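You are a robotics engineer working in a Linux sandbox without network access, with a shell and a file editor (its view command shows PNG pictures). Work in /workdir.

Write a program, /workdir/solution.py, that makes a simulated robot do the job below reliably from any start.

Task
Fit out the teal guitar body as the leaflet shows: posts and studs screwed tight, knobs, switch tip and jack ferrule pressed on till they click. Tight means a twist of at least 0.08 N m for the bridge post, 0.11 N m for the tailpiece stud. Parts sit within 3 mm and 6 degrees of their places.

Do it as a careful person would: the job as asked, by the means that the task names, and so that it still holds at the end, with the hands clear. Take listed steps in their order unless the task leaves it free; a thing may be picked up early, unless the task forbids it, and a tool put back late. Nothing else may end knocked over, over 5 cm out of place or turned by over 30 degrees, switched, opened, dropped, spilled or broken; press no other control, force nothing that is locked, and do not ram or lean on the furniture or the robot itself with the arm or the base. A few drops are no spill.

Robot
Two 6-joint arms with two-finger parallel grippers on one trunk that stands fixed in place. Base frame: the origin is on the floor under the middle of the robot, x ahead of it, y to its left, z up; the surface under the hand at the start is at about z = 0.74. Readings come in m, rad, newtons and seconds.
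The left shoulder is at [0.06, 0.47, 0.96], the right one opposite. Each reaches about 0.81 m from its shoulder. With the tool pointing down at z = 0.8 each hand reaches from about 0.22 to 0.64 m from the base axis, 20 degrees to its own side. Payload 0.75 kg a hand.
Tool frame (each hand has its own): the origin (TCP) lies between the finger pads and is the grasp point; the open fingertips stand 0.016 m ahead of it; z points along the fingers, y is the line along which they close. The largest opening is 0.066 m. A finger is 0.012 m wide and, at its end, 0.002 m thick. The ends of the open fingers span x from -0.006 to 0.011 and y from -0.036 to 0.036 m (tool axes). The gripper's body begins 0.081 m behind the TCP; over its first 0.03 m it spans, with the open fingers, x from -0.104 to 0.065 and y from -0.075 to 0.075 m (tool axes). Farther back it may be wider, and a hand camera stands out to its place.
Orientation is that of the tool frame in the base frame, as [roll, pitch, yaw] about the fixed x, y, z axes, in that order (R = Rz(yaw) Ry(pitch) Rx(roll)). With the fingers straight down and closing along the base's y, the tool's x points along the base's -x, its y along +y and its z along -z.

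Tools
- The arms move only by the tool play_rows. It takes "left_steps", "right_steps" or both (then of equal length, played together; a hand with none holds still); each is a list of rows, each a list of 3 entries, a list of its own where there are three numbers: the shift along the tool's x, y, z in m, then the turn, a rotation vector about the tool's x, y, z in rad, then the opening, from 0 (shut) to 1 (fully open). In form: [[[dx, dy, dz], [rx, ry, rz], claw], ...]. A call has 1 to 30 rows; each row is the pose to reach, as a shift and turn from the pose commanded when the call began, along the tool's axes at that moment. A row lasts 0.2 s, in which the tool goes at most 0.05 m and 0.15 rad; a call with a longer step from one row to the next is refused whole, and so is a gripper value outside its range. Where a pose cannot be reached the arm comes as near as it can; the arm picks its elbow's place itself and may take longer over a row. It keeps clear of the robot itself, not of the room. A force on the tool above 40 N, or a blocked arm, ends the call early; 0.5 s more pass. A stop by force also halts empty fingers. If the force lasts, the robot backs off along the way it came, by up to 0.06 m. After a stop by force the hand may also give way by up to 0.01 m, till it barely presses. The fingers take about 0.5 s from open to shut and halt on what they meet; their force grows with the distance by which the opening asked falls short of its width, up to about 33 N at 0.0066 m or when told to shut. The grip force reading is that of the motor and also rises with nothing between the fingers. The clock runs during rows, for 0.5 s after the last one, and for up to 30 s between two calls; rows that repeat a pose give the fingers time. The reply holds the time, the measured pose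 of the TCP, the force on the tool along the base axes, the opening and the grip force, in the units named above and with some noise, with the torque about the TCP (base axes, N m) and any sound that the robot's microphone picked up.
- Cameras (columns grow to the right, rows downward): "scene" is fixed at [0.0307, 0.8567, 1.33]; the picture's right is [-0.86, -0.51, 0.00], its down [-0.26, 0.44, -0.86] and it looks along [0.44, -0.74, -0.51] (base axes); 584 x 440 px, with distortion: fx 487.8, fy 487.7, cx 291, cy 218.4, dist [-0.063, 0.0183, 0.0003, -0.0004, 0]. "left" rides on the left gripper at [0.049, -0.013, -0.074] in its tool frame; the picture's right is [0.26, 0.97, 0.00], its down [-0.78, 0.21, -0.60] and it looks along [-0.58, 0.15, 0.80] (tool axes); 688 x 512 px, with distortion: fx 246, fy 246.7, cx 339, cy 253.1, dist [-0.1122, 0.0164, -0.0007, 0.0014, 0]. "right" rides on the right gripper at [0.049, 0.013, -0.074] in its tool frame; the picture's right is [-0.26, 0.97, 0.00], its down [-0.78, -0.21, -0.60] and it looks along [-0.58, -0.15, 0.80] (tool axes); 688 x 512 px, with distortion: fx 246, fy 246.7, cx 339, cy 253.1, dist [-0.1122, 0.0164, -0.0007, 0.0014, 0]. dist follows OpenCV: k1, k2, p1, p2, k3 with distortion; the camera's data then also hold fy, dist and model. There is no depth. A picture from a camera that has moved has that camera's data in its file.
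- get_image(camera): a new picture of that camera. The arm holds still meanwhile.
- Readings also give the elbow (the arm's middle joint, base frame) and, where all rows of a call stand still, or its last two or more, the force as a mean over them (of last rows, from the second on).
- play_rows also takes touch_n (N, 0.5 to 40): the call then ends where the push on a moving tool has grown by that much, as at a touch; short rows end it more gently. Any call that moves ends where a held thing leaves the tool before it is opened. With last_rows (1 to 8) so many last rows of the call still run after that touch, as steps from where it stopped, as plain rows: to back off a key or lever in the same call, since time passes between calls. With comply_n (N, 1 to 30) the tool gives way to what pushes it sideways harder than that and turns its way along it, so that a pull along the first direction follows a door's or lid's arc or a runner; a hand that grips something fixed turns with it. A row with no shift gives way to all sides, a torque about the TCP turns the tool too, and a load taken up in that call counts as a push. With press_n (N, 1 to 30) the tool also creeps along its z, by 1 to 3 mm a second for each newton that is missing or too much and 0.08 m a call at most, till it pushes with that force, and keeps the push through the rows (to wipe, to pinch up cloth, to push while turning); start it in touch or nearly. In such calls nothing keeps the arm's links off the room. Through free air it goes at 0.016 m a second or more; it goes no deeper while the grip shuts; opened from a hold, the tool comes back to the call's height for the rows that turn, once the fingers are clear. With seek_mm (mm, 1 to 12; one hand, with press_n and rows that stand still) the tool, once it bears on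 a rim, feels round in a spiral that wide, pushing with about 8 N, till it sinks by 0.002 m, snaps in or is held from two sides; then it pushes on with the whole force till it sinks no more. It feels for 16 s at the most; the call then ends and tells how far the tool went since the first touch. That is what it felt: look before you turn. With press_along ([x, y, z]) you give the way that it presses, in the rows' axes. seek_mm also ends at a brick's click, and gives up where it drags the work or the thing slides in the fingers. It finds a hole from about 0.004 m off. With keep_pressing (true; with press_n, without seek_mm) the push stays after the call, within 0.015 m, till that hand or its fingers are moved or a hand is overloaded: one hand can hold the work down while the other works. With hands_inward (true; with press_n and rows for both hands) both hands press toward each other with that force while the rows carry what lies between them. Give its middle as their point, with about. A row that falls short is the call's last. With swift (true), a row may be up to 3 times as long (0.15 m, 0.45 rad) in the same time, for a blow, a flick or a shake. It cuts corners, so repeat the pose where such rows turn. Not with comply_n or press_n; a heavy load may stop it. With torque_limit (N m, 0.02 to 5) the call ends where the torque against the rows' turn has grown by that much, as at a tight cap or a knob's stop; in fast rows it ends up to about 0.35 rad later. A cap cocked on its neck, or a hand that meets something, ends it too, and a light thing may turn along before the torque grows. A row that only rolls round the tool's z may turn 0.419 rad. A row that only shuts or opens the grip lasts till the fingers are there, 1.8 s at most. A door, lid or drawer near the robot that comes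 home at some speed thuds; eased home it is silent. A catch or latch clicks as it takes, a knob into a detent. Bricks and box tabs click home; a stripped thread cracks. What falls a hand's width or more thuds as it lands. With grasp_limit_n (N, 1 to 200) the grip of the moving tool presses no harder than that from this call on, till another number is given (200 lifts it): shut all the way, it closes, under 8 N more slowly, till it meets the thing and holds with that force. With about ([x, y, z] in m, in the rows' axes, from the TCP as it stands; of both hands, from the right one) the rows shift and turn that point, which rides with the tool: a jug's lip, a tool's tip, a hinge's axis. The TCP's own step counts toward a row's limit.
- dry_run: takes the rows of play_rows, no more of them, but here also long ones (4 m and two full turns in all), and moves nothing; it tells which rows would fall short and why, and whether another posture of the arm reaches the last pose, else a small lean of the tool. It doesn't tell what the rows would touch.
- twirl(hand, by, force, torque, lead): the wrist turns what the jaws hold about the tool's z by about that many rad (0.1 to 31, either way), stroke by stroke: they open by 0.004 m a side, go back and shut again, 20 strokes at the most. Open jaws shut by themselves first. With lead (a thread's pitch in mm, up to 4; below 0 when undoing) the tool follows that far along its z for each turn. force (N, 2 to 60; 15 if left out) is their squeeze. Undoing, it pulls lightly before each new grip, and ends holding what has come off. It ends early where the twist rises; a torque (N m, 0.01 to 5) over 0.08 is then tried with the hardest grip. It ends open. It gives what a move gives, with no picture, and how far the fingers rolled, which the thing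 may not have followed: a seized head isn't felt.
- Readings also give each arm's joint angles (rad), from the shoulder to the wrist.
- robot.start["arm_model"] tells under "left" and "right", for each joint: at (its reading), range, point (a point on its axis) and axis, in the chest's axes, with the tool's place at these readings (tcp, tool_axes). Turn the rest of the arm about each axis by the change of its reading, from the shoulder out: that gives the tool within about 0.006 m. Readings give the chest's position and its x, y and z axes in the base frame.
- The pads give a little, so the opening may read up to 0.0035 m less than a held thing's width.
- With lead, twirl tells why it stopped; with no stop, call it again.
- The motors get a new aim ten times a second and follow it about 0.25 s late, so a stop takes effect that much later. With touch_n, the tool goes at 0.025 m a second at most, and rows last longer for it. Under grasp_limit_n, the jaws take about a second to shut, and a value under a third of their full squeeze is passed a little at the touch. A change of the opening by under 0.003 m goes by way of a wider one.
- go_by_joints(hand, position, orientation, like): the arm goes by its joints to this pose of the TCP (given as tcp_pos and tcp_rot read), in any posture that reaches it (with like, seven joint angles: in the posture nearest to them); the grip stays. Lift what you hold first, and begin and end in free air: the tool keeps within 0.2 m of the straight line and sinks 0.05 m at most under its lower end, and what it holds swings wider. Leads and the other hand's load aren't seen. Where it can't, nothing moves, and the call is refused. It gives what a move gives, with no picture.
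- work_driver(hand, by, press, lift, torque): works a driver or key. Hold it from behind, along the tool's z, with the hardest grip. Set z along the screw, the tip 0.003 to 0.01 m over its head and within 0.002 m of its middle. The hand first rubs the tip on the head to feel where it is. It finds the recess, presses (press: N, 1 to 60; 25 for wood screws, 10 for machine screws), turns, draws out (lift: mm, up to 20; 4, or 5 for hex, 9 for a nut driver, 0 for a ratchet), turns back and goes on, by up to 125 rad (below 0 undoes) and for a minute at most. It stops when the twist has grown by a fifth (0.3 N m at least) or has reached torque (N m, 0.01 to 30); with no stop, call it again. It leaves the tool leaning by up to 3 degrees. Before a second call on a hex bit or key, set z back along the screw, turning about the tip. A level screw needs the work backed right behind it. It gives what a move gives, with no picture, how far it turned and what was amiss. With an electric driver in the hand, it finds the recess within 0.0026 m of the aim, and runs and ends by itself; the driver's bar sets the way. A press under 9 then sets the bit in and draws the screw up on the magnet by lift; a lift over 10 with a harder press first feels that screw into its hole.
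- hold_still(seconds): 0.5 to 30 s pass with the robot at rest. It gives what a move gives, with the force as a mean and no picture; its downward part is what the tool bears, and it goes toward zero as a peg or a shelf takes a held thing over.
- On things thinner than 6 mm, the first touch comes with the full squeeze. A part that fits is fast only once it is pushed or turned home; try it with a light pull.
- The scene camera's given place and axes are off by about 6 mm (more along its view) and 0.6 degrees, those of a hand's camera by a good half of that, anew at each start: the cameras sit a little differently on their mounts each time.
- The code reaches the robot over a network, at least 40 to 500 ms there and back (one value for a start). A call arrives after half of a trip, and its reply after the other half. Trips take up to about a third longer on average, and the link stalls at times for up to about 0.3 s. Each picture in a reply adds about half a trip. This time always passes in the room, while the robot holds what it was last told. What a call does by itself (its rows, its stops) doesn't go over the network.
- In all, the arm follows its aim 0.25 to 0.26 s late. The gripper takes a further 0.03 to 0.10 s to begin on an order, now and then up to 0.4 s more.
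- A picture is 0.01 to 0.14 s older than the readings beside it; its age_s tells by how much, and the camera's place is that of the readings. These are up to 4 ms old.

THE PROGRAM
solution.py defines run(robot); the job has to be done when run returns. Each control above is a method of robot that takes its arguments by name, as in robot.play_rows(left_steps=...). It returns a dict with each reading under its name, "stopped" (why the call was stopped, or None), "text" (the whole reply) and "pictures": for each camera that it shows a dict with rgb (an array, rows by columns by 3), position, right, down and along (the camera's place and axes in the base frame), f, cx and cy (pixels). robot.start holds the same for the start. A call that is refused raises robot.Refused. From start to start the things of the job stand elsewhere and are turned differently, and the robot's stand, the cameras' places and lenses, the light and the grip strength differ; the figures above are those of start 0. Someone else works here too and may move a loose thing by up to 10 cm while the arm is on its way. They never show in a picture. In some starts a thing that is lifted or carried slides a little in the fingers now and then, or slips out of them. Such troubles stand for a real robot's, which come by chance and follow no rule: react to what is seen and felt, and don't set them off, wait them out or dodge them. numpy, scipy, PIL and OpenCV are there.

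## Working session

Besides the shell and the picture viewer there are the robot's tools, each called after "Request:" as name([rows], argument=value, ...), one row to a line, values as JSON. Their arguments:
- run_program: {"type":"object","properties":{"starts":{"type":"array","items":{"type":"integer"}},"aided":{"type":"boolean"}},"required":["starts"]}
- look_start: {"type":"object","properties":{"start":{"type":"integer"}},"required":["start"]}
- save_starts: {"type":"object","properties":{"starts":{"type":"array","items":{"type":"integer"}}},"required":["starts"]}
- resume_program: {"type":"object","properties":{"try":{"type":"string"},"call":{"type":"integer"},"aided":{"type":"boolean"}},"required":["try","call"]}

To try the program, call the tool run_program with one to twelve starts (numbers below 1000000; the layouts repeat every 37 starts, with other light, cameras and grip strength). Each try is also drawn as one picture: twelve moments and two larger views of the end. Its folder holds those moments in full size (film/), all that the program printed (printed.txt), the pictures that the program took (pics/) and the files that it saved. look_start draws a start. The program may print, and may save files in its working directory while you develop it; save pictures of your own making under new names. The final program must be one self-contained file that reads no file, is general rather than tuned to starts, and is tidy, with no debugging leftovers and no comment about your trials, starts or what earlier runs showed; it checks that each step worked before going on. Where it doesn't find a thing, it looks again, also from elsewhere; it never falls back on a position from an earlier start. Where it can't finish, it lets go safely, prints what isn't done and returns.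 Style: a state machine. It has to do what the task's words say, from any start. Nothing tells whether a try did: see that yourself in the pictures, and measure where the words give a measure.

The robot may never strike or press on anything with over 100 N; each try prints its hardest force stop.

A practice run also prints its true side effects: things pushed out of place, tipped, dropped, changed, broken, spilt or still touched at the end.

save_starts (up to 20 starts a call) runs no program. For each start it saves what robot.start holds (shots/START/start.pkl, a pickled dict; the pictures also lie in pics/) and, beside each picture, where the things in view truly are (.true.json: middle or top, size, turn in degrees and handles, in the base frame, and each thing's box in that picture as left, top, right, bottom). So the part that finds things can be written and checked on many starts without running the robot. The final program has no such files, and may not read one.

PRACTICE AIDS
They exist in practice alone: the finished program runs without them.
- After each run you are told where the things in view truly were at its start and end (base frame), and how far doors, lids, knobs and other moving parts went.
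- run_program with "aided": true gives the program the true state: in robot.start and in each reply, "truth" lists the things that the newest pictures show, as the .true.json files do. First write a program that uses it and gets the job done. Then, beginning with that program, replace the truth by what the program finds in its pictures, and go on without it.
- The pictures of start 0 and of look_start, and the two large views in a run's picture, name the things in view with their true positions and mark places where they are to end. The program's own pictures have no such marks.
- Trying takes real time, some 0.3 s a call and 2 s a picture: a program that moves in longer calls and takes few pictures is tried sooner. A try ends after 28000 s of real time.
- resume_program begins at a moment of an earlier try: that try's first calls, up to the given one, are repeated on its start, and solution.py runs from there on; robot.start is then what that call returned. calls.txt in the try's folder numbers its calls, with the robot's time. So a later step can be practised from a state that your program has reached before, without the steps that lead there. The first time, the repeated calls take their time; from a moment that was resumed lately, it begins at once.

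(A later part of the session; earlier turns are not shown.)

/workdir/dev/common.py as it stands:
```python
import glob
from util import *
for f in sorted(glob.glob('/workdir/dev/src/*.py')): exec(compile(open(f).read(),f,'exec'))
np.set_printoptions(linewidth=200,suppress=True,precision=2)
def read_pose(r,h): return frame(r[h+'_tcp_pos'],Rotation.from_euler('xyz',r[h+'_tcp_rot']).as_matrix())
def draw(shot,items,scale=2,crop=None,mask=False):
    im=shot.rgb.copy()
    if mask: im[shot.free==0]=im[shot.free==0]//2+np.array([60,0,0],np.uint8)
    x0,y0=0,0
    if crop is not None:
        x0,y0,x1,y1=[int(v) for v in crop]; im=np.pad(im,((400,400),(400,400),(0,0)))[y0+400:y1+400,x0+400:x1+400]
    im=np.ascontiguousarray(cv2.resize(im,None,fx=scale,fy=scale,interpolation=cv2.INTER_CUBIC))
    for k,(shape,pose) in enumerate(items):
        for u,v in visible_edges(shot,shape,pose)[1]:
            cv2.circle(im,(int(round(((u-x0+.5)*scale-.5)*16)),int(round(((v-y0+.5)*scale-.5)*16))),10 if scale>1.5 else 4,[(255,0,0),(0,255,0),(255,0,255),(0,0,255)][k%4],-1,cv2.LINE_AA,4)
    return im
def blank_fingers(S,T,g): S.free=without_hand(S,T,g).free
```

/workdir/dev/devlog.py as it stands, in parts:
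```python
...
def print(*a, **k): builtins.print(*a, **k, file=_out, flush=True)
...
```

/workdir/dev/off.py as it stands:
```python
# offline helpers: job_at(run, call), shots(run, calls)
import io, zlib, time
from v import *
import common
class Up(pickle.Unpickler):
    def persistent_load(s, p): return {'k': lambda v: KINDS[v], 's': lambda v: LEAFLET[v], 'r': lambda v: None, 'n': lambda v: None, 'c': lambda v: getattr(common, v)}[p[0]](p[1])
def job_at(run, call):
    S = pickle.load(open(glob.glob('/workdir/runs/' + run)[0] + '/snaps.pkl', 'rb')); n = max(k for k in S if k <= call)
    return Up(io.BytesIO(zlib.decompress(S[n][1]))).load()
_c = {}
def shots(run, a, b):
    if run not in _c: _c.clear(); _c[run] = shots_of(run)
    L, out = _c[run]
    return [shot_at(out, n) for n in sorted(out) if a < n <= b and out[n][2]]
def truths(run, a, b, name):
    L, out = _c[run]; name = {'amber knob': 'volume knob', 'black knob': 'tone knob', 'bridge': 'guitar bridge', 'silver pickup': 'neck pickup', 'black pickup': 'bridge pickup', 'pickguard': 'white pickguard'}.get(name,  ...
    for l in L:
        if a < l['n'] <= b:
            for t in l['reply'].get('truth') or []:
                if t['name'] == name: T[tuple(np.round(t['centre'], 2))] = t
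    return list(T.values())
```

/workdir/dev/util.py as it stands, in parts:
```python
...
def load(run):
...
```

View /tmp/a.png

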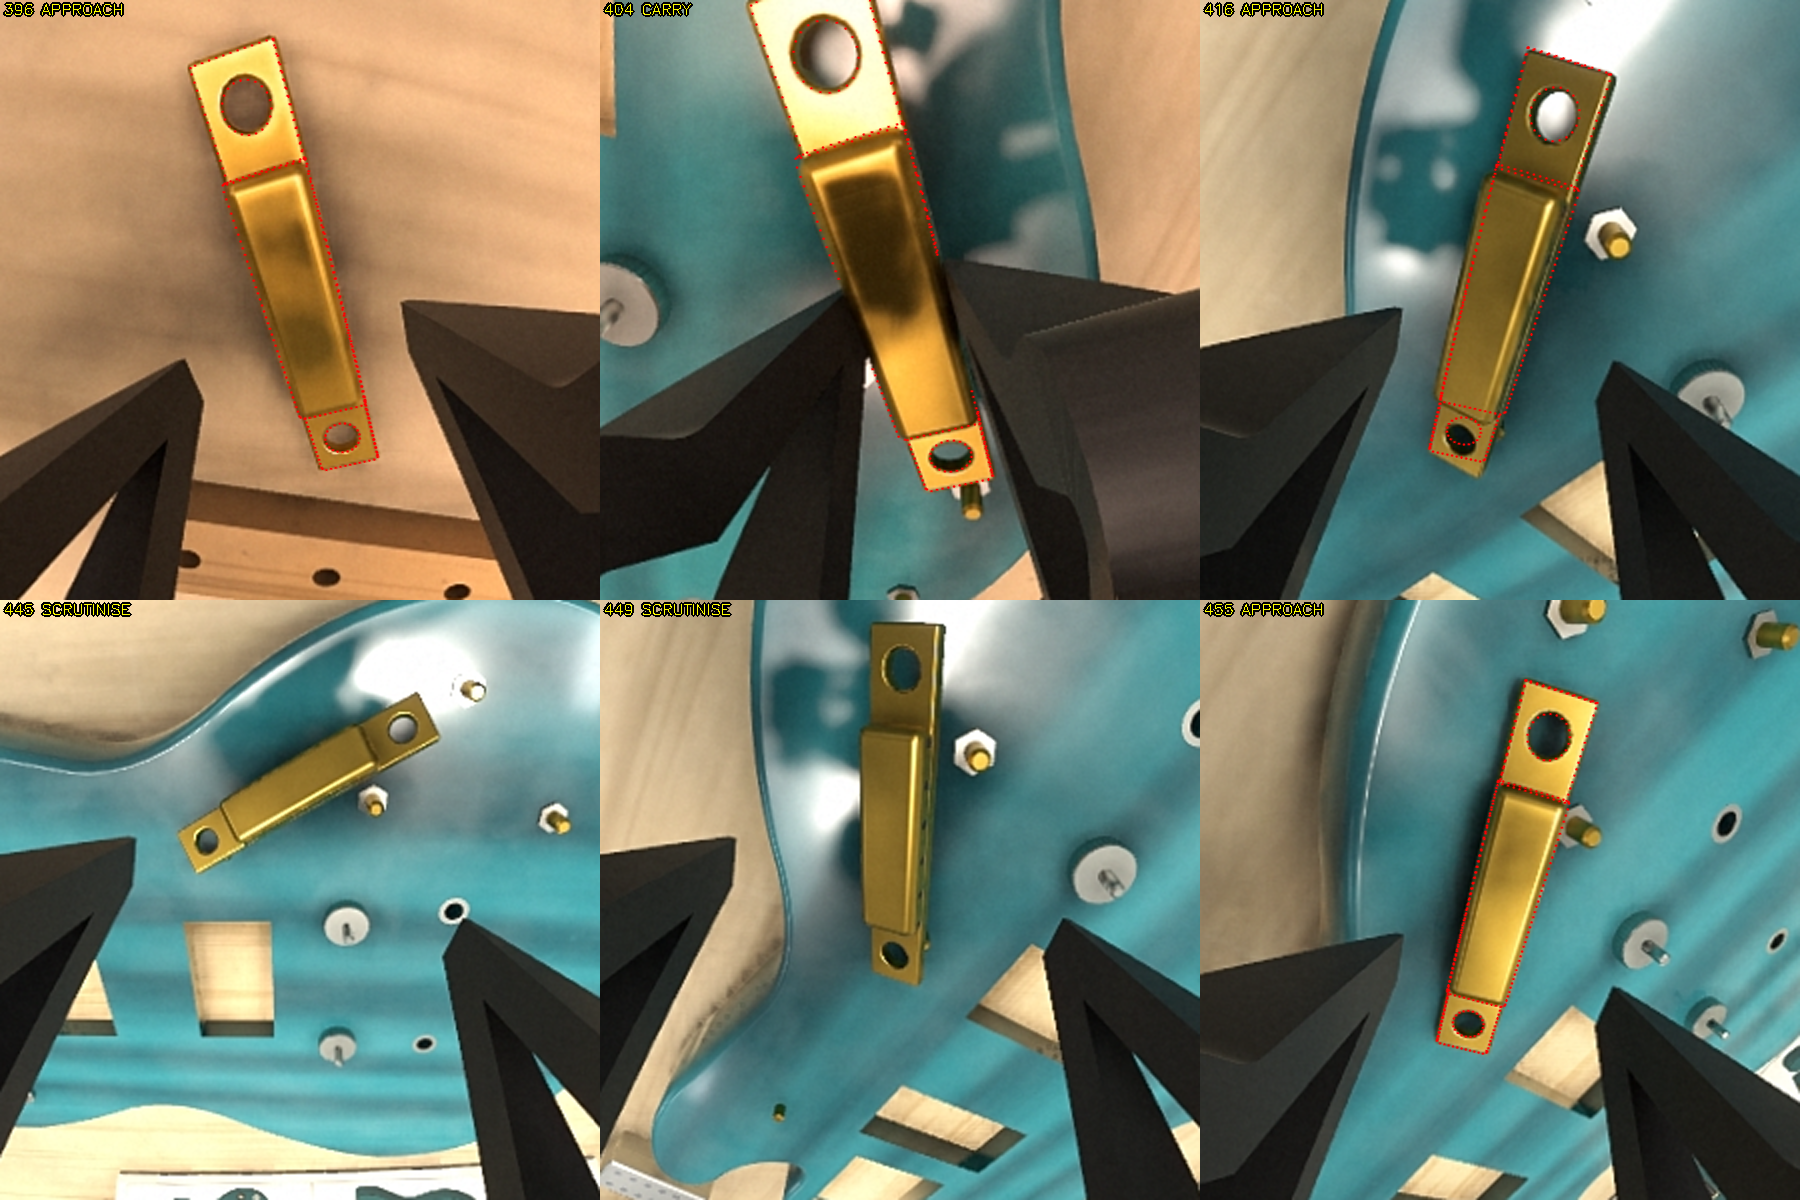

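```bash
cd /workdir/dev; sed -n 1,95p src/a_kin.py; cat src/b_vis.py
```

```text
"""Fits out the guitar body in the order of its leaflet.

Everything is placed by sight: wire-frame models of the fingers, the body and the parts are fitted
to the edges in the hand cameras' pictures. The body doubles as the calibration target of the arms.
Poses are 4 x 4 matrices in metres; the models' own measures are given in millimetres.
"""
from collections import Counter
from copy import copy
from dataclasses import dataclass, field, replace
from enum import Enum, auto
from functools import cached_property
from itertools import product

import cv2
import numpy as np
from scipy.fft import fft2, ifft2
from scipy.interpolate import CubicSpline
from scipy.ndimage import gaussian_filter, gaussian_filter1d, maximum_filter1d
from scipy.spatial.transform import Rotation

MM = 1e-3
UP = np.array([0.0, 0.0, 1.0])
norm = np.linalg.norm


# ---------------------------------------------------------------- poses

def rot_x(angle):
    c, s = np.cos(angle), np.sin(angle)
    return np.array([[1, 0, 0], [0, c, -s], [0, s, c]])


def rot_y(angle):
    c, s = np.cos(angle), np.sin(angle)
    return np.array([[c, 0, s], [0, 1, 0], [-s, 0, c]])


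def rot_z(angle):
    c, s = np.cos(angle), np.sin(angle)
    return np.array([[c, -s, 0], [s, c, 0], [0, 0, 1]])


def rot(vector):
    return cv2.Rodrigues(np.array(vector, float))[0]


def rot_vector(matrix):
    return Rotation.from_matrix(matrix).as_rotvec()


def frame(position=(0, 0, 0), axes=np.eye(3)):
    pose = np.eye(4)
    pose[:3, :3], pose[:3, 3] = axes, position
    return pose


def inverse(pose):
    return frame(-pose[:3, :3].T @ pose[:3, 3], pose[:3, :3].T)


def apply(pose, points):
    return points @ pose[:3, :3].T + pose[:3, 3]


def spun(angle):
    return frame(axes=rot_z(angle))


def shifted(pose, shift):
    return frame(pose[:3, 3] + shift, pose[:3, :3])


def twisted(pose, twist, pivot=None):
    """The pose shifted by twist[:3] and turned by twist[3:] about the pivot, along the outer axes."""
    pivot = pose[:3, 3] if pivot is None else pivot
    turn = rot(twist[3:])
    return frame(turn @ (pose[:3, 3] - pivot) + pivot + twist[:3], turn @ pose[:3, :3])


def twist_between(first, second):
    return np.r_[second[:3, 3] - first[:3, 3], rot_vector(second[:3, :3] @ first[:3, :3].T)]


def wrapped(angle, period=2 * np.pi):
    return (angle + period / 2) % period - period / 2


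def yaw_of(pose):
    return np.arctan2(pose[1, 0], pose[0, 0])


def tilt_of(pose):
    return np.arccos(np.clip(pose[2, 2], -1, 1))


# ---------------------------------------------------------------- pictures and edges

# A picture's channels are brightness, red against green, and yellow against blue. An edge may name
# the change of colour that is met on crossing it to its left (into a counter-clockwise loop).
CHANNELS = np.array([[1 / 3, 1 / 3, 1 / 3], [1, -1, 0], [0.5, 0.5, -1]], np.float32)
ANY, DARKER, BRIGHTER = np.zeros(3), np.array([-1.0, 0, 0]), np.array([1.0, 0, 0])
TEALER = np.array([-0.3, -0.8, -0.52])


class Shot:
    """A picture with its lens, the place of its camera and the pixels that the fingers leave free."""

    def __init__(self, picture):
        self.rgb = np.ascontiguousarray(picture["rgb"], np.uint8)
        self.image = self.rgb.astype(np.float32) @ CHANNELS.T
        self.focal = np.array([picture["f"], picture.get("fy", picture["f"])], float)
        self.centre = np.array([picture["cx"], picture["cy"]], float)
        self.lens = np.array(picture.get("dist", np.zeros(5)), float)
        self.free = np.pad(np.ones(np.subtract(self.rgb.shape[:2], 6), np.uint8), 3)
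        self.camera = np.eye(4)

    def without(self, clouds, border=3):
        """A copy in which the pixels behind some convex clouds of points count as hidden."""
        shot = copy(self)
        shot.free = self.free.copy()
        for points in clouds:
            hull = cv2.convexHull(np.clip(self.project(points), -3000, 3000).round().astype(np.int32))
            cv2.fillConvexPoly(shot.free, hull, 0)
            cv2.polylines(shot.free, [hull], True, 0, 2 * border)
        return shot

    def pixels(self, local):
        """Projects points that are given in the camera's frame."""
        depth = np.maximum(local[..., 2], MM)
        x, y = local[..., 0] / depth, local[..., 1] / depth
        r = np.minimum(x * x + y * y, 6)
        k1, k2, p1, p2, k3 = self.lens
        gain = 1 + r * (k1 + r * (k2 + r * k3))
        u, v = np.clip(x, -3, 3), np.clip(y, -3, 3)
        return np.stack([x * gain + 2 * p1 * u * v + p2 * (r + 2 * u * u),
                         y * gain + p1 * (r + 2 * v * v) + 2 * p2 * u * v], -1) * self.focal + self.centre

    def project(self, points):
        return self.pixels((points - self.camera[:3, 3]) @ self.camera[:3, :3])

    def rays(self, pixels):
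        matrix = np.array([[self.focal[0], 0, self.centre[0]], [0, self.focal[1], self.centre[1]], [0, 0, 1]])
        flat = cv2.undistortPointsIter(np.array(pixels, float).reshape(-1, 1, 2), matrix, self.lens,
                                       None, None, (3, 30, 1e-6)).reshape(-1, 2)
        return np.c_[flat, np.ones(len(flat))] @ self.camera[:3, :3].T

    def on_level(self, pixels, height):
        rays = self.rays(pixels)
        return self.camera[:3, 3] + rays * ((height - self.camera[2, 3]) / np.minimum(rays[:, 2:], -1e-3))

    def shows(self, pixels):
        return sample(self.free, pixels, cv2.INTER_NEAREST) > 0

    def contour(self, points, tangents):
        """Pixels of edge points, their unit normals, and the length in pixels that each stands for."""
        pixels = self.project(points)
        along = (self.project(points + 0.1 * tangents) - pixels) * 10
        length = norm(along, axis=-1) + 1e-9
        return pixels, np.stack([along[..., 1], -along[..., 0]], -1) / length[..., None], length

    def find_edges(self, pixels, normals, changes, reach):
        """For each pixel the offset along its normal to the likeliest edge, and that edge's strength."""
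        offsets = np.arange(-reach - 2, reach + 2.01, 0.5)
        across = pixels[:, None] + normals[:, None] * offsets[:, None]
        along = np.c_[-normals[:, 1], normals[:, 0]][:, None]
        profile = sum(sample(self.image, across + k * along, cv2.INTER_CUBIC) for k in (-1, 0, 1)) / 3
        slope = 2 * gaussian_filter1d(profile, 1.2, axis=1, order=1)
        signed = np.maximum((slope * changes[:, None]).sum(2), 0)
        strength = np.where(changes.any(1)[:, None], signed, norm(slope, axis=2))
        before, here, after = strength[:, :-2], strength[:, 1:-1], strength[:, 2:]
        offsets = offsets[1:-1]
        nearness = np.exp(-0.8 * (offsets / reach) ** 2) * (abs(offsets) <= reach)
        score = np.sqrt(here) * (here >= before) * (here > after) * nearness
        best = np.arange(len(pixels)), score.argmax(1)
        a, b, c = before[best], here[best], after[best]
        fraction = np.clip(0.5 * (a - c) / (a - 2 * b + c - 1e-6), -0.5, 0.5)
        return offsets[best[1]] + 0.5 * fraction, b * (score[best] > 0)


def sample(image, pixels, method=cv2.INTER_LINEAR):
    """The image's values at an array of pixel positions."""
    flat = np.clip(pixels.reshape(-1, 2), -9, 2000).astype(np.float32)
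    padded = np.pad(flat, ((0, 256 - len(flat) % 256), (0, 0))).reshape(-1, 256, 2)
    values = cv2.remap(image, padded, None, method, borderMode=cv2.BORDER_REPLICATE)
    return values.reshape(-1, *image.shape[2:])[:len(flat)].reshape(*pixels.shape[:-1], *image.shape[2:])


class Shape:
    """A rigid thing as edges and upright solids.

    A row of the edge table holds a point, its tangent (as long as the spacing), a colour change and a weight.
    """

    RAY_STEPS = np.array([0.8, 1.6, 2.6, 4, 5.5, 7, 9, 11, 13.5, 16, 19, 23, 28, 34, 42]) * MM

    def __init__(self, spacing=1.5):
        self.spacing, self.lowest = spacing, -np.inf
        self.table = np.zeros((0, 10))
        self.cones, self.boxes = [], []
        self.corners = np.zeros((0, 3))

    @staticmethod
    def rows(points, tangents, weight, change=ANY):
        count = len(points)
        return np.c_[points * MM, np.broadcast_to(tangents * MM, (count, 3)),
                     np.tile(change, (count, 1)), np.full(count, float(weight))][:count * (weight > 0)]

    def line_rows(self, start, end, weight, change=ANY):
        start, end = np.array(start, float), np.array(end, float)
        count = max(2, round(norm(end - start) / self.spacing))
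        shares = (np.arange(count)[:, None] + 0.8) / (count + 0.6)
        return self.rows(start + shares * (end - start), (end - start) / count, weight, change)

    def line(self, start, end, weight=1.0, change=ANY):
        self.table = np.r_[self.table, self.line_rows(start, end, weight, change)]
        return self

    def loop(self, corners, z, weight=1.0, change=ANY):
        for start, end in zip(corners, np.roll(corners, -1, 0)):
            self.line((*start, z), (*end, z), weight, change)
        return self

    def circle(self, radius, z, at=(0, 0), weight=1.0, change=ANY):
        count = max(12, round(2 * np.pi * radius / min(self.spacing, 2)))
        angles = np.arange(count) * 2 * np.pi / count
        ring = radius * np.c_[np.cos(angles), np.sin(angles), 0 * angles]
        tangents = np.cross(UP, ring) * 2 * np.pi / count
        self.table = np.r_[self.table, self.rows(ring + (*at, z), tangents, weight, change)]
        self.corners = np.r_[self.corners, (ring + (*at, z)) * MM]
        return self

    def cone(self, radii, heights, at=(0, 0), weights=(1, 1, 1)):
        """The weights are those of the lower rim, the sides and the upper rim."""
        radii = np.broadcast_to(radii, 2)
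        self.cones.append((*at, *radii, *heights, weights[1]))
        return self.circle(radii[0], heights[0], at, weights[0]).circle(radii[1], heights[1], at, weights[2])

    def box(self, size, heights, at=(0, 0), weights=(1, 1, 1)):
        corners = rectangle(size, at)
        self.boxes.append((*at, size[0] / 2, size[1] / 2, *heights))
        for corner in corners:
            self.line((*corner, heights[0]), (*corner, heights[1]), weights[1])
            self.corners = np.r_[self.corners, np.array([(*corner, z) for z in heights]) * MM]
        return self.loop(corners, heights[0], weights[0]).loop(corners, heights[1], weights[2])

    def above(self, z):
        """A copy without the edges below a height."""
        shape = copy(self)
        shape.lowest = z * MM
        return shape

    def evened(self):
        """A copy in which the lower edges count as much as the upper ones, for a part that lies anyhow."""
        shape = copy(self)
        shape.table = np.c_[self.table[:, :9], np.where(self.table[:, 9] > 0.15, np.ceil(self.table[:, 9]), 0.2)]
        shape.cones = [(*cone[:6], np.ceil(cone[6])) for cone in self.cones]
        return shape

    def solids(self, pose):
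        """The corners of each convex piece."""
        ring = np.array([(np.cos(angle), np.sin(angle), 0) for angle in np.arange(12) * np.pi / 6])
        for cx, cy, r0, r1, z0, z1, _ in self.cones:
            yield apply(pose, np.r_[r0 * ring + (cx, cy, z0), r1 * ring + (cx, cy, z1)] * MM)
        for cx, cy, hx, hy, z0, z1 in self.boxes:
            yield apply(pose, np.array(list(product((cx - hx, cx + hx), (cy - hy, cy + hy), (z0, z1)))) * MM)

    def holds(self, points, margin=-0.15):
        """Whether points lie in the solid, grown by a margin in mm."""
        x, y, z = np.moveaxis(points / MM, -1, 0)
        inside = np.zeros(x.shape, bool)
        for cx, cy, r0, r1, z0, z1, _ in self.cones:
            radius = r0 + (r1 - r0) * (z - z0) / (z1 - z0) + margin
            inside |= (z > z0 - margin) & (z < z1 + margin) & (np.hypot(x - cx, y - cy) < radius)
        for cx, cy, hx, hy, z0, z1 in self.boxes:
            inside |= ((z > z0 - margin) & (z < z1 + margin)
                       & (abs(x - cx) < hx + margin) & (abs(y - cy) < hy + margin))
        return inside

    def hides(self, points, eye, margin=-0.15):
        towards = (eye - points) / norm(eye - points, axis=1, keepdims=True)
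        return self.holds(points[:, None] + towards[:, None] * self.RAY_STEPS[:, None], margin).any(1)

    def outlines(self, eye):
        """The sides of the cones as they appear from the eye."""
        rows = []
        for cx, cy, r0, r1, z0, z1, weight in self.cones:
            ex, ey, ez = eye / MM - (cx, cy, z0)
            cosine = (r0 + (r1 - r0) * ez / (z1 - z0)) / (np.hypot(ex, ey) + 1e-6)
            for side in (-1, 1) if abs(cosine) < 1 and weight else ():
                angle = np.arctan2(ey, ex) + side * np.arccos(cosine)
                c, s = np.cos(angle), np.sin(angle)
                rows.append(self.line_rows((cx + r0 * c, cy + r0 * s, z0), (cx + r1 * c, cy + r1 * s, z1), weight))
        return rows

    def edges(self, eye):
        table = np.concatenate([self.table] + self.outlines(eye))
        return table[~self.hides(table[:, :3], eye) & (table[:, 2] > self.lowest)]


def rectangle(size, at=(0, 0)):
    return np.array([[1, 1], [-1, 1], [-1, -1], [1, -1]]) * np.divide(size, 2) + at


@dataclass
class Fit:
    pose: np.ndarray
    support: float = 0.0        # the share of the model's visible edges that the picture confirms
    length: float = 0.0         # the length of those visible edges in pixels
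    information: np.ndarray = field(default_factory=lambda: np.zeros((6, 6)))

    @property
    def evidence(self):
        """How far the support stands out from chance."""
        return (self.support - 0.25) * np.sqrt(self.length)


def visible_edges(shot, shape, pose):
    """Points, pixels, normals, colour changes and weights of the edges that the shot should show."""
    table = shape.edges(apply(inverse(pose), shot.camera[:3, 3]))
    points = apply(pose, table[:, :3])
    pixels, normals, length = shot.contour(points, table[:, 3:6] @ pose[:3, :3].T)
    keep = shot.shows(pixels)
    cells = np.unique(pixels // 3 @ (1, 4096), return_inverse=True)[1]
    crowding = np.maximum(1, np.bincount(cells, np.minimum(length, 2))[cells] / 4.5)
    weights = table[:, 9] * np.minimum(length, 6) / crowding / 4
    return points[keep], pixels[keep], normals[keep], table[keep, 6:9], weights[keep]


def fit_shape(shots, shape, pose, prior, reaches=(5, 3, 2, 1.5), pivot=None):
    """Moves the shape onto the edges in the shots. The prior is the information about its first pose."""
    pivot = pose[:3, 3] if pivot is None else pivot
    twist, result = np.zeros(6), Fit(pose)
    for reach in reaches:
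        now, rows = twisted(pose, twist, pivot), []
        for shot in shots:
            points, pixels, normals, changes, weights = visible_edges(shot, shape, now)
            if weights.sum() > 0.5:
                offsets, strength = shot.find_edges(pixels, normals, changes, reach)
                moved = shot.project(points[:, None] + np.eye(3) * 1e-5) - pixels[:, None]
                slope = (moved * normals[:, None]).sum(2) / 1e-5
                rows.append(np.c_[slope, np.cross(points - pivot - twist[:3], slope), offsets, weights, strength])
        if not rows:
            return Fit(pose)
        rows = np.concatenate(rows)
        slopes, offsets, weights = rows[:, :6], rows[:, 6], rows[:, 7]
        clear = rows[:, 8] ** 3 / (rows[:, 8] ** 3 + 5 ** 3)
        step, spread = np.zeros(6), 0.3 * reach
        for width in (4 * spread, 2 * spread, spread, spread):
            trust = weights * clear / (1 + ((offsets - slopes @ step) / width) ** 2) ** 1.5
            information = (slopes.T * trust) @ slopes / spread ** 2
            step = np.linalg.solve(information + prior, (slopes.T * trust) @ offsets / spread ** 2 - prior @ twist)
        twist = twist + step
        confirmed = clear * np.exp(-((offsets - slopes @ step) / 0.9) ** 2)
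        result = Fit(twisted(pose, twist, pivot), confirmed @ weights / weights.sum(), 4 * weights.sum(), information)
    return result


def search_shape(shots, shape, pose, prior, enough, tries=12, pivot=None):
    """Fits from the given pose and, until the support is enough, from others that the prior allows."""
    best, dice = Fit(pose), np.random.default_rng(0)
    scatter = dice.multivariate_normal(np.zeros(6), np.linalg.inv(prior), tries)
    for twist in np.r_[np.zeros((1, 6)), scatter]:
        fit = fit_shape(shots, shape, twisted(pose, twist, pivot), prior, (6, 4, 2.5, 1.5, 1.5), pivot)
        if fit.support > best.support + 0.02:
            best = fit
        if best.support > enough:
            break
    return best


def looseness(shifts_mm, turns_deg, axes=np.eye(3)):
    """The information matrix of a pose that is uncertain by so much along and about the axes."""
    both = np.kron(np.eye(2), axes)
    spread = np.r_[np.broadcast_to(shifts_mm, 3) * MM, np.radians(np.broadcast_to(turns_deg, 3))]
    return both @ np.diag(1 / np.maximum(spread, 1e-6) ** 2) @ both.T


# ---------------------------------------------------------------- the fingers

FINGERTIP, FINGER_OFFSET, FULL_GAP = 16 * MM, 3.6 * MM, 66 * MM
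# Convex pieces of the finger on the +y side, in mm from its pad's tip line.
FINGER_PIECES = [np.array(piece, float) for piece in (
    [(4.9, -0.2, 16), (-4.9, -0.2, 16), (4.9, 1.9, 16), (-4.9, 1.9, 16), (-29.5, 6.7, -52), (-28, 7, -57),
     (18.5, 4.3, -38), (15.6, 26, -38), (-20, 26, -52)],
    [(x, y, z) for y in (4.5, 25.5) for x, z in ((18.5, -37.5), (22.8, -41), (24.3, -46), (23, -52), (18, -57))],
    [(x, y, z) for x in (-17, 18.5) for y in (6.5, 26) for z in (-55, -72)])]


def finger_shape(gap):
    shape, pad = Shape(spacing=2.5), np.array([FINGER_OFFSET, gap / 2, 0]) / MM
    for start, end in (((4.87, -0.17, 16), (-4.87, -0.17, 16)), ((-4.87, -0.17, 16), (-23.2, 4.96, -34.4)),
                       ((11.6, 17.1, -18.2), (4.87, 1.9, 16))):
        shape.line(pad + start, pad + end, change=DARKER)
        shape.line((pad + end) * (1, -1, 1), (pad + start) * (1, -1, 1), change=DARKER)
    return shape


def without_hand(shot, tool, gap):
    shares = np.linspace(0, 1, 9)[:, None, None, None]
    pieces = [apply(tool, (piece * MM + (FINGER_OFFSET, gap / 2, 0)) * (1, side, 1))
              for side in (1, -1) for piece in FINGER_PIECES]
    shot = shot.without([(shares * piece[:, None] + (1 - shares) * piece).reshape(-1, 3) for piece in pieces], 2)
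    shot.free[int(0.88 * len(shot.free)):] = 0
    return shot
```

```bash
cd /workdir/dev; cat src/c_body.py; cat build.py; cat y21.py
```

```text
# ---------------------------------------------------------------- the guitar body

# The body's frame: the origin lies on its face between the bridge posts, x points to the neck.
TABLE = 0.74
FACE = TABLE + 45 * MM
POST_HOLES = [(0, 37), (0, -37)]
STUD_HOLES = [(-48, 41), (-48, -41)]
JACK_HOLE = (-134, -50)
VOLUME_POTS = [(-7, -90), (-37, -130)]
TONE_POTS = [(-80, -85), (-98, -125)]
GUARD_PINS = [(50, -70), (160, -75)]
SWITCH = (188, 84)
CAVITIES = [(53, 0), (138, 0)]
POCKETS = [rectangle((39.4, 71.3), at) for at in CAVITIES] + [rectangle((66, 54), (209, 0))]
POCKET_DEPTH = 15
BODY_OUTLINE = np.array([
    (245.7, 39.6), (235.7, 41.9), (224.7, 45.7), (223.4, 54.6), (231.0, 64.2), (249.8, 75.3), (269.2, 83.6),
    (272.7, 96.0), (266.5, 107.4), (249.3, 117.1), (224.9, 123.1), (199.9, 123.9), (169.8, 117.6), (139.0, 106.5),
    (119.7, 98.4), (103.0, 96.2), (85.6, 98.8), (61.0, 110.8), (30.2, 128.4), (-0.1, 142.8), (-40.0, 152.1),
    (-80.0, 146.0), (-111.2, 128.3), (-136.0, 97.6), (-153.1, 58.4), (-162.3, 15.2), (-165.0, -25.1),
    (-161.4, -65.7), (-148.8, -104.3), (-126.8, -134.9), (-95.6, -153.5), (-50.1, -162.5), (-9.5, -156.7),
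    (26.2, -141.0), (57.1, -120.2), (76.1, -109.5), (97.0, -104.6), (119.6, -107.7), (149.7, -115.0),
    (185.0, -123.1), (214.9, -123.2), (238.7, -117.1), (251.7, -107.1), (254.3, -90.0), (232.8, -77.7),
    (212.2, -65.8), (204.2, -52.6), (207.4, -43.9), (225.0, -40.8), (244.9, -39.0)])


class BodyShape(Shape):
    ROUNDING = 3.9

    def __init__(self):
        super().__init__(spacing=3)
        way = np.r_[0, np.cumsum(norm(np.diff(BODY_OUTLINE, axis=0), axis=1))]
        curve, steps = CubicSpline(way, BODY_OUTLINE), np.arange(0, way[-1], 5.0)
        self.rim, self.rim_tangents = np.c_[curve(steps), 0 * steps], np.c_[5 * curve(steps, 1), 0 * steps]
        for at in POST_HOLES + STUD_HOLES:
            self.circle(6.7, 0.2, at).circle(4, 0.2, at, change=DARKER)
        self.circle(8.75, 0.2, JACK_HOLE).circle(6, 0.2, JACK_HOLE, change=DARKER)
        self.loop(POCKETS[0], 0).loop(POCKETS[1], 0)
        for start, end in zip(POCKETS[2], POCKETS[2][1:]):
            self.line((*start, 0), (*end, 0))
        angles = np.radians(np.arange(30, 360, 60))
        for at in VOLUME_POTS + TONE_POTS:
            self.loop(6.2 * np.c_[np.cos(angles), np.sin(angles)] + at, 2.35, 0.7)
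            self.cone(2.85, (2.35, 11), at, (0.5, 1, 0.5))
        for at in GUARD_PINS:
            self.cone(2.4, (0, 5.9), at, (0.5, 1, 0.5))
        squares = (POCKETS + [rectangle((14, 14), at) for at in POST_HOLES + STUD_HOLES + [JACK_HOLE]]
                   + [rectangle((6, 6), at) for at in self.rim[:, :2]])
        self.hollows = [np.c_[square, np.zeros(4)] * MM for square in squares]
        self.walls = [np.array([(*corner, z) for corner in side for z in (0, -POCKET_DEPTH)]) * MM
                      for pocket in POCKETS for side in zip(pocket, np.roll(pocket, 1, 0))]
        self.cone(5.8, (0, 3.9), SWITCH, (0.3, 0, 1)).cone(2, (3.9, 14.5), SWITCH, (0, 1, 0))

    def outlines(self, eye):
        """Adds the far part of the rounded rim, where it stands against the table."""
        outward = np.cross(self.rim_tangents, UP) / norm(self.rim_tangents, axis=1, keepdims=True)
        sight = eye / MM - self.rim
        view = np.c_[(sight * outward).sum(1), sight[:, 2] + self.ROUNDING]
        view /= norm(view, axis=1, keepdims=True)
        points = self.rim + self.ROUNDING * (outward * (view[:, 1:] - 1) - UP * (view[:, :1] + 1))
        far = view[:, 0] < -0.02
        return super().outlines(eye) + [self.rows(points[far], self.rim_tangents[far], 0.3, TEALER)]


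def depth_in_body(points):
    """How far points of the body's frame lie inside its outline, in mm."""
    outline = BODY_OUTLINE.astype(np.float32)
    return np.array([cv2.pointPolygonTest(outline, (x / MM, y / MM), True) for x, y, _ in points])


def cover(maps, points, signs, pose):
    """The level pose, searched widely around the given one, at which the maps best match the points' signs."""
    for step, count in ((16 * MM, 14), (6 * MM, 3), (2 * MM, 3)):
        steps = np.arange(-count, count + 1) * step
        shifts = np.array([(x, y, 0) for x in steps for y in steps])[:, None]
        turned = [pose @ spun(3 * turn) for turn in steps if abs(turn) < 0.1]
        scores = np.array([sum(sample(values, shot.project(apply(each, points) + shifts)) @ signs
                               for shot, values in maps) for each in turned])
        turn, shift = np.unravel_index(scores.argmax(), scores.shape)
        pose = shifted(turned[turn], shifts[shift, 0])
    return pose


def cover_teal(shot, pose):
    grid = np.array([(x, y, 0) for x in range(-210, 330, 12) for y in range(-210, 210, 12)]) * MM
    depth = depth_in_body(grid)
    keep = (depth > -40) & ~((abs(grid[:, 1]) < 50 * MM) & (grid[:, 0] > 28 * MM))
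    teal = np.where((shot.image[..., 1] < -8) & (shot.image[..., 2] < 0), 1, -1).astype(np.float32) * shot.free
    return cover([(shot, teal)], grid[keep], np.sign(depth[keep]), pose)


def on_leaflet(across, up):
    """A point of the leaning leaflet, from the middle of its lower edge."""
    return np.array([0.5 * up, across, 2 + 0.866 * up]) * MM


def find_leaflet(shots, body):
    """Lays the white margin of the leaflet onto the shots."""
    pairs = [((y, 9), (y, 0), (-12 * MM, 0, 0)) for y in range(-200, 201, 16)]
    pairs += [((side * 203, up), (side * 226, up), 0) for side in (1, -1) for up in range(10, 290, 14)]
    points = np.array([(on_leaflet(*inner), on_leaflet(*outer) + off) for inner, outer, off in pairs]).reshape(-1, 3)
    whiteness = [shot.image[..., 0] - 3 * norm(shot.image[..., 1:], axis=2) for shot in shots]
    maps = [(shot, np.clip(white - 100, -60, 60) * shot.free) for shot, white in zip(shots, whiteness)]
    return cover(maps, points, np.tile([1, -1], len(pairs)), frame((body[0, 3] + 0.25, body[1, 3], TABLE)))


def search_body(shot, guess, pivot):
    """Fits the body to a shot whose camera is known only roughly."""
    start, best, dice = cover_teal(shot, guess), Fit(guess), np.random.default_rng(0)
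    for attempt in range(16):
        scatter = dice.normal(size=6) * (4 * MM, 4 * MM, 10 * MM, 0.04, 0.04, 0.02) * min(attempt, 1)
        rough = fit_shape([shot], BODY, twisted(start, scatter), looseness(20, 6), (16, 16, 12, 9, 6, 6, 4, 3))
        fit = fit_shape([shot], BODY, rough.pose, looseness(20, 6), (3, 2, 1.5), pivot)
        best = max(best, fit, key=lambda each: each.support)
        if best.support > 0.78:
            break
    return best


BODY = BodyShape()


# ---------------------------------------------------------------- calibration

class Calibration:
    """A Kalman filter over the body's place and the errors of both arms.

    An arm's errors are its joints' offsets, the twist of its base, the twist of its hand,
    the stretch of its two long links and the give of its forearm.
    """

    ARM = np.array([25, 6, 7, 50, 45, 45, 1.5, 1.5, 0.5, 4, 4, 1, 0.3, 0.3, 0.9, 2, 2, 2, 2.5, 2.5, 40]) * 1e-3
    BODY = np.array([0.1, 0.1, 0.0002, 0.3])
    UNMODELLED = np.diag(np.repeat([0.25 * MM, 0.001], 3) ** 2)
    PLACES = {"left": slice(4, 25), "right": slice(25, 46)}

    def __init__(self, body):
        self.state = np.r_[body[:3, 3], yaw_of(body), np.zeros(42)]
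        self.spread = np.diag(np.r_[self.BODY, self.ARM, self.ARM] ** 2)

    def body(self, state=None):
        state = self.state if state is None else state
        return frame(state[:3], rot_z(state[3]))

    def true_pose(self, arm, read, state=None):
        errors = (self.state if state is None else state)[self.PLACES[arm.name]]
        q = arm.linkage.joints(read)
        tool, points, axes = arm.linkage.chain(q)
        offsets = errors[:6] + np.eye(6)[3] * errors[20] * np.cross(tool[:3, 3] - points[3], axes[3])[2]
        pose = twisted(arm.linkage.tool(q + offsets) @ inverse(tool) @ read, errors[6:12], points[0])
        pose = shifted(pose, errors[18:20] @ np.diff(points[1:4], axis=0))
        return pose @ frame(errors[12:15], rot(errors[15:18]))

    def read_pose(self, arm, true):
        read = true
        for _ in range(5):
            read = read @ inverse(self.true_pose(arm, read)) @ true
        return read

    def misfit(self, arm, read, seen, state):
        """The twist from the modelled tool to the tool that sees the body so, and its slopes."""
        def twist(values):
            return twist_between(self.true_pose(arm, read, values), self.body(values) @ inverse(seen))
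        here = twist(state)
        return here, np.array([twist(state + step) - here for step in np.eye(len(state)) * 1e-6]).T / 1e-6

    def doubt(self, arm, read):
        """The covariance of the body's pose against the tool, about the tool's origin."""
        seen = inverse(self.true_pose(arm, read)) @ self.body()
        slopes = self.misfit(arm, read, seen, self.state)[1]
        return slopes @ self.spread @ slopes.T + self.UNMODELLED

    def learn(self, arm, read, seen, information):
        """Takes in the body's pose as it was seen in the tool's frame."""
        noise, state = 3 * np.linalg.inv(information + looseness(100, 30)) + self.UNMODELLED, self.state
        for _ in range(3):
            misfit, slopes = self.misfit(arm, read, seen, state)
            gain = self.spread @ slopes.T @ np.linalg.inv(slopes @ self.spread @ slopes.T + noise)
            state = self.state - gain @ (misfit + slopes @ (self.state - state))
        kept = np.eye(len(state)) - gain @ slopes
        self.state, self.spread = state, kept @ self.spread @ kept.T + gain @ noise @ gain.T
        self.spread[self.PLACES[arm.name], self.PLACES[arm.name]] += np.diag((0.004 * self.ARM) ** 2)

    def loosen_body(self, distance):
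        self.spread[:4, :4] += np.diag(np.array([1, 1, 0, 5]) * distance) ** 2


import sys,glob,pickle,base64
# usage: build.py [extra.py ...] [run:call]   |  build.py final
src=''.join(open(f).read() for f in sorted(glob.glob('/workdir/dev/src/*.py')))
if sys.argv[1:]!=['final']:
    src+=open('/workdir/dev/devlog.py').read()
    for a in sys.argv[1:]:
        if ':' in a:
            r,c=a.split(':'); S=pickle.load(open(f'/workdir/runs/{r}/snaps.pkl','rb')); print('resume at',S[int(c)][0])
            src+='RESUME = %r\n'%base64.b64encode(pickle.dumps((int(c),*S[int(c)])))
        else: src+=open(a).read()
open('/workdir/solution.py','w').write(src); compile(src,'solution.py','exec')

# ---- experiment: let parts fall during some carries
RATE = 0.14
def _inject():
    travel, play, state = Arm.travel, Arm.play, dict(on=False, dice=None, count=Counter())
    def my_travel(self, goal, *a):
        state['dice'] = state['dice'] or np.random.default_rng(int(abs(JOB.bench.body[1, 3]) * 1e7))
        state['on'] = LOG.tag == 'CARRY' and apart(goal, self.pose) > 0.05 and state['dice'].random() < RATE and state['count'][JOB.step] < 1
        return travel(self, goal, *a)
    def my_play(self, commands, **options):
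        if not state['on']: return play(self, commands, **options)
        state['on'] = False; state['count'][JOB.step] += 1; k = int(state['dice'].integers(3, max(4, len(commands) - 3)))
        play(self, commands[:k]); self.opening = min(FULL_GAP, self.gap + 7 * MM); print('   inject', self.pose[:3, 3] / MM)
        play(self, commands[k:k + 2]); self.opening = 0; play(self, commands[k + 2:k + 3] + [commands[min(k + 2, len(commands) - 1)]] * 3)
        return False
    Arm.travel, Arm.play = my_travel, my_play
_inject()
```

```bash
cd /workdir/dev; cat > t16.py <<'EOF'
from off import *
for run,a,b,h in (('023_start14',591,608,'right'),('023_start18',80,103,'right')):
    L,P=load(run)
    for l in L:
        if a<l['n']<=b and h+'_joint angles' in l['reply']: print(l['n'],l['reply'][h+'_joint angles'],l['reply'][h+'_contact_force'])
import glob
for d in sorted(glob.glob('/workdir/runs/02[23]*')):
    L=pickle.load(open(d+'/log.pkl','rb'))
    print(d[-10:],[(l['n'],l['reply'][h+'_joint angles'][1]) for l in L for h in('left','right') if l['tag']=='TAKE' and h+'_steps' in l['args'] and l['args'][h+'_steps'][-1][2]==0 and l['reply'][h+'_joint angles'][1]>1.12])
EOF
python3 t16.py;  python3 v.py 023_start14 591,610,612,614 1.5 2 300
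```

```text
592 [0.377, 1.204, 0.0, 0.637, -0.602, 0.983, 1.267] [-16.6, -6.8, 3.4]
593 [0.377, 1.206, 0.0, 0.634, -0.597, 0.969, 1.269] [1.6, 0.3, 2.3]
594 [0.377, 1.208, 0.0, 0.641, -0.595, 0.96, 1.267] [2.0, 1.3, 3.7]
595 [0.377, 1.206, 0.0, 0.632, -0.59, 0.972, 1.26] [-23.1, -9.7, 6.6]
596 [0.377, 1.208, 0.0, 0.637, -0.588, 0.969, 1.264] [-0.4, 0.4, 3.3]
597 [0.377, 1.206, 0.0, 0.637, -0.59, 0.969, 1.258] [-25.8, -10.3, 8.8]
598 [0.377, 1.208, 0.0, 0.635, -0.59, 0.97, 1.257] [-1.4, -0.3, 4.3]
599 [0.377, 1.208, 0.0, 0.637, -0.59, 0.967, 1.257] [-10.1, -3.5, 6.1]
600 [0.377, 1.206, 0.0, 0.637, -0.595, 0.974, 1.265] [-25.2, -10.2, 8.2]
601 [0.377, 1.206, 0.0, 0.635, -0.595, 0.979, 1.265] [-16.7, -6.6, 6.3]
602 [0.377, 1.208, 0.0, 0.639, -0.595, 0.963, 1.269] [-3.3, -1.7, 5.2]
603 [0.377, 1.208, 0.0, 0.639, -0.597, 0.963, 1.269] [-3.5, -2.0, 5.4]
604 [0.377, 1.206, 0.0, 0.641, -0.592, 0.97, 1.255] [-22.6, -8.2, 8.4]
605 [0.377, 1.206, 0.0, 0.632, -0.586, 0.977, 1.251] [-10.4, -4.3, 7.1]
606 [0.377, 1.208, 0.0, 0.656, -0.593, 0.963, 1.265] [-12.4, -6.0, 3.1]
607 [0.377, 1.206, 0.0, 0.641, -0.595, 0.965, 1.267] [-22.0, -9.3, 7.4]
608 [0.377, 1.208, 0.0, 0.637, -0.6, 0.965, 1.274] [-13.3, -4.6, 5.7]
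81 [0.529, 1.222, 0.0, 0.593, 0.229, 0.789, -0.974] [-12.4, -7.6, 5.5]
82 [0.518, 1.225, 0.0, 0.606, 0.248, 0.764, -0.99] [11.9, 4.5, 4.2]
83 [0.518, 1.225, 0.0, 0.614, 0.248, 0.763, -0.99] [5.5, 1.3, 5.2]
84 [0.52, 1.223, 0.0, 0.616, 0.255, 0.763, -0.997] [3.4, 2.6, -0.6]
85 [0.522, 1.227, 0.0, 0.614, 0.267, 0.763, -0.997] [9.4, 3.4, 4.7]
86 [0.522, 1.225, 0.0, 0.616, 0.271, 0.764, -0.998] [-3.8, -1.9, 0.2]
87 [0.525, 1.227, 0.0, 0.616, 0.274, 0.761, -0.997] [9.0, 3.5, 4.5]
88 [0.524, 1.225, 0.0, 0.616, 0.278, 0.761, -1.0] [-2.5, -0.7, -0.8]
89 [0.524, 1.229, 0.0, 0.613, 0.284, 0.764, -1.0] [6.6, 2.6, 5.8]
90 [0.524, 1.229, 0.0, 0.613, 0.281, 0.766, -0.998] [-4.3, -2.2, -0.2]
91 [0.524, 1.23, 0.0, 0.609, 0.288, 0.77, -1.005] [-13.7, -8.7, 4.0]
92 [0.525, 1.23, 0.0, 0.607, 0.284, 0.771, -1.004] [-6.7, -3.1, 0.1]
93 [0.524, 1.23, 0.0, 0.609, 0.295, 0.764, -1.011] [7.0, 4.1, 2.2]
94 [0.525, 1.23, 0.0, 0.609, 0.293, 0.764, -1.009] [8.9, 5.6, -0.2]
95 [0.525, 1.23, 0.0, 0.611, 0.291, 0.756, -1.007] [9.4, 4.2, 4.7]
96 [0.525, 1.23, 0.0, 0.611, 0.288, 0.757, -1.005] [-1.5, -1.5, 0.4]
97 [0.525, 1.227, 0.0, 0.618, 0.29, 0.747, -1.007] [10.8, 6.5, 5.1]
98 [0.527, 1.227, 0.0, 0.62, 0.286, 0.749, -1.005] [-3.3, -1.9, 0.0]
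99 [0.525, 1.223, 0.0, 0.623, 0.281, 0.747, -1.005] [-12.9, -6.4, 3.2]
100 [0.527, 1.225, 0.0, 0.621, 0.278, 0.749, -1.004] [9.7, 4.9, -1.2]
101 [0.527, 1.225, 0.0, 0.618, 0.267, 0.756, -1.0] [-13.5, -7.5, 2.8]
102 [0.527, 1.227, 0.0, 0.616, 0.265, 0.756, -0.998] [11.9, 5.6, -1.2]
103 [0.527, 1.225, 0.0, 0.616, 0.269, 0.756, -1.002] [11.1, 5.9, -2.4]
22_start10 [(535, 1.185), (750, 1.183)]
22_start12 []
22_start13 []
22_start14 [(917, 1.122), (1348, 1.133)]
22_start15 []
022_start2 []
022_start6 [(137, 1.155), (326, 1.143)]
022_start8 [(751, 1.178)]
23_start14 [(608, 1.208), (1145, 1.133)]
23_start16 [(1049, 1.183)]
23_start17 []
23_start18 [(103, 1.225), (152, 1.213), (462, 1.126), (544, 1.232), (588, 1.203)]
23_start19 [(159, 1.176), (784, 1.162)]
23_start20 []
23_start21 []
23_start22 [(526, 1.121)]
23_start23 [(637, 1.15)]
23_start52 [(613, 1.138)]
```

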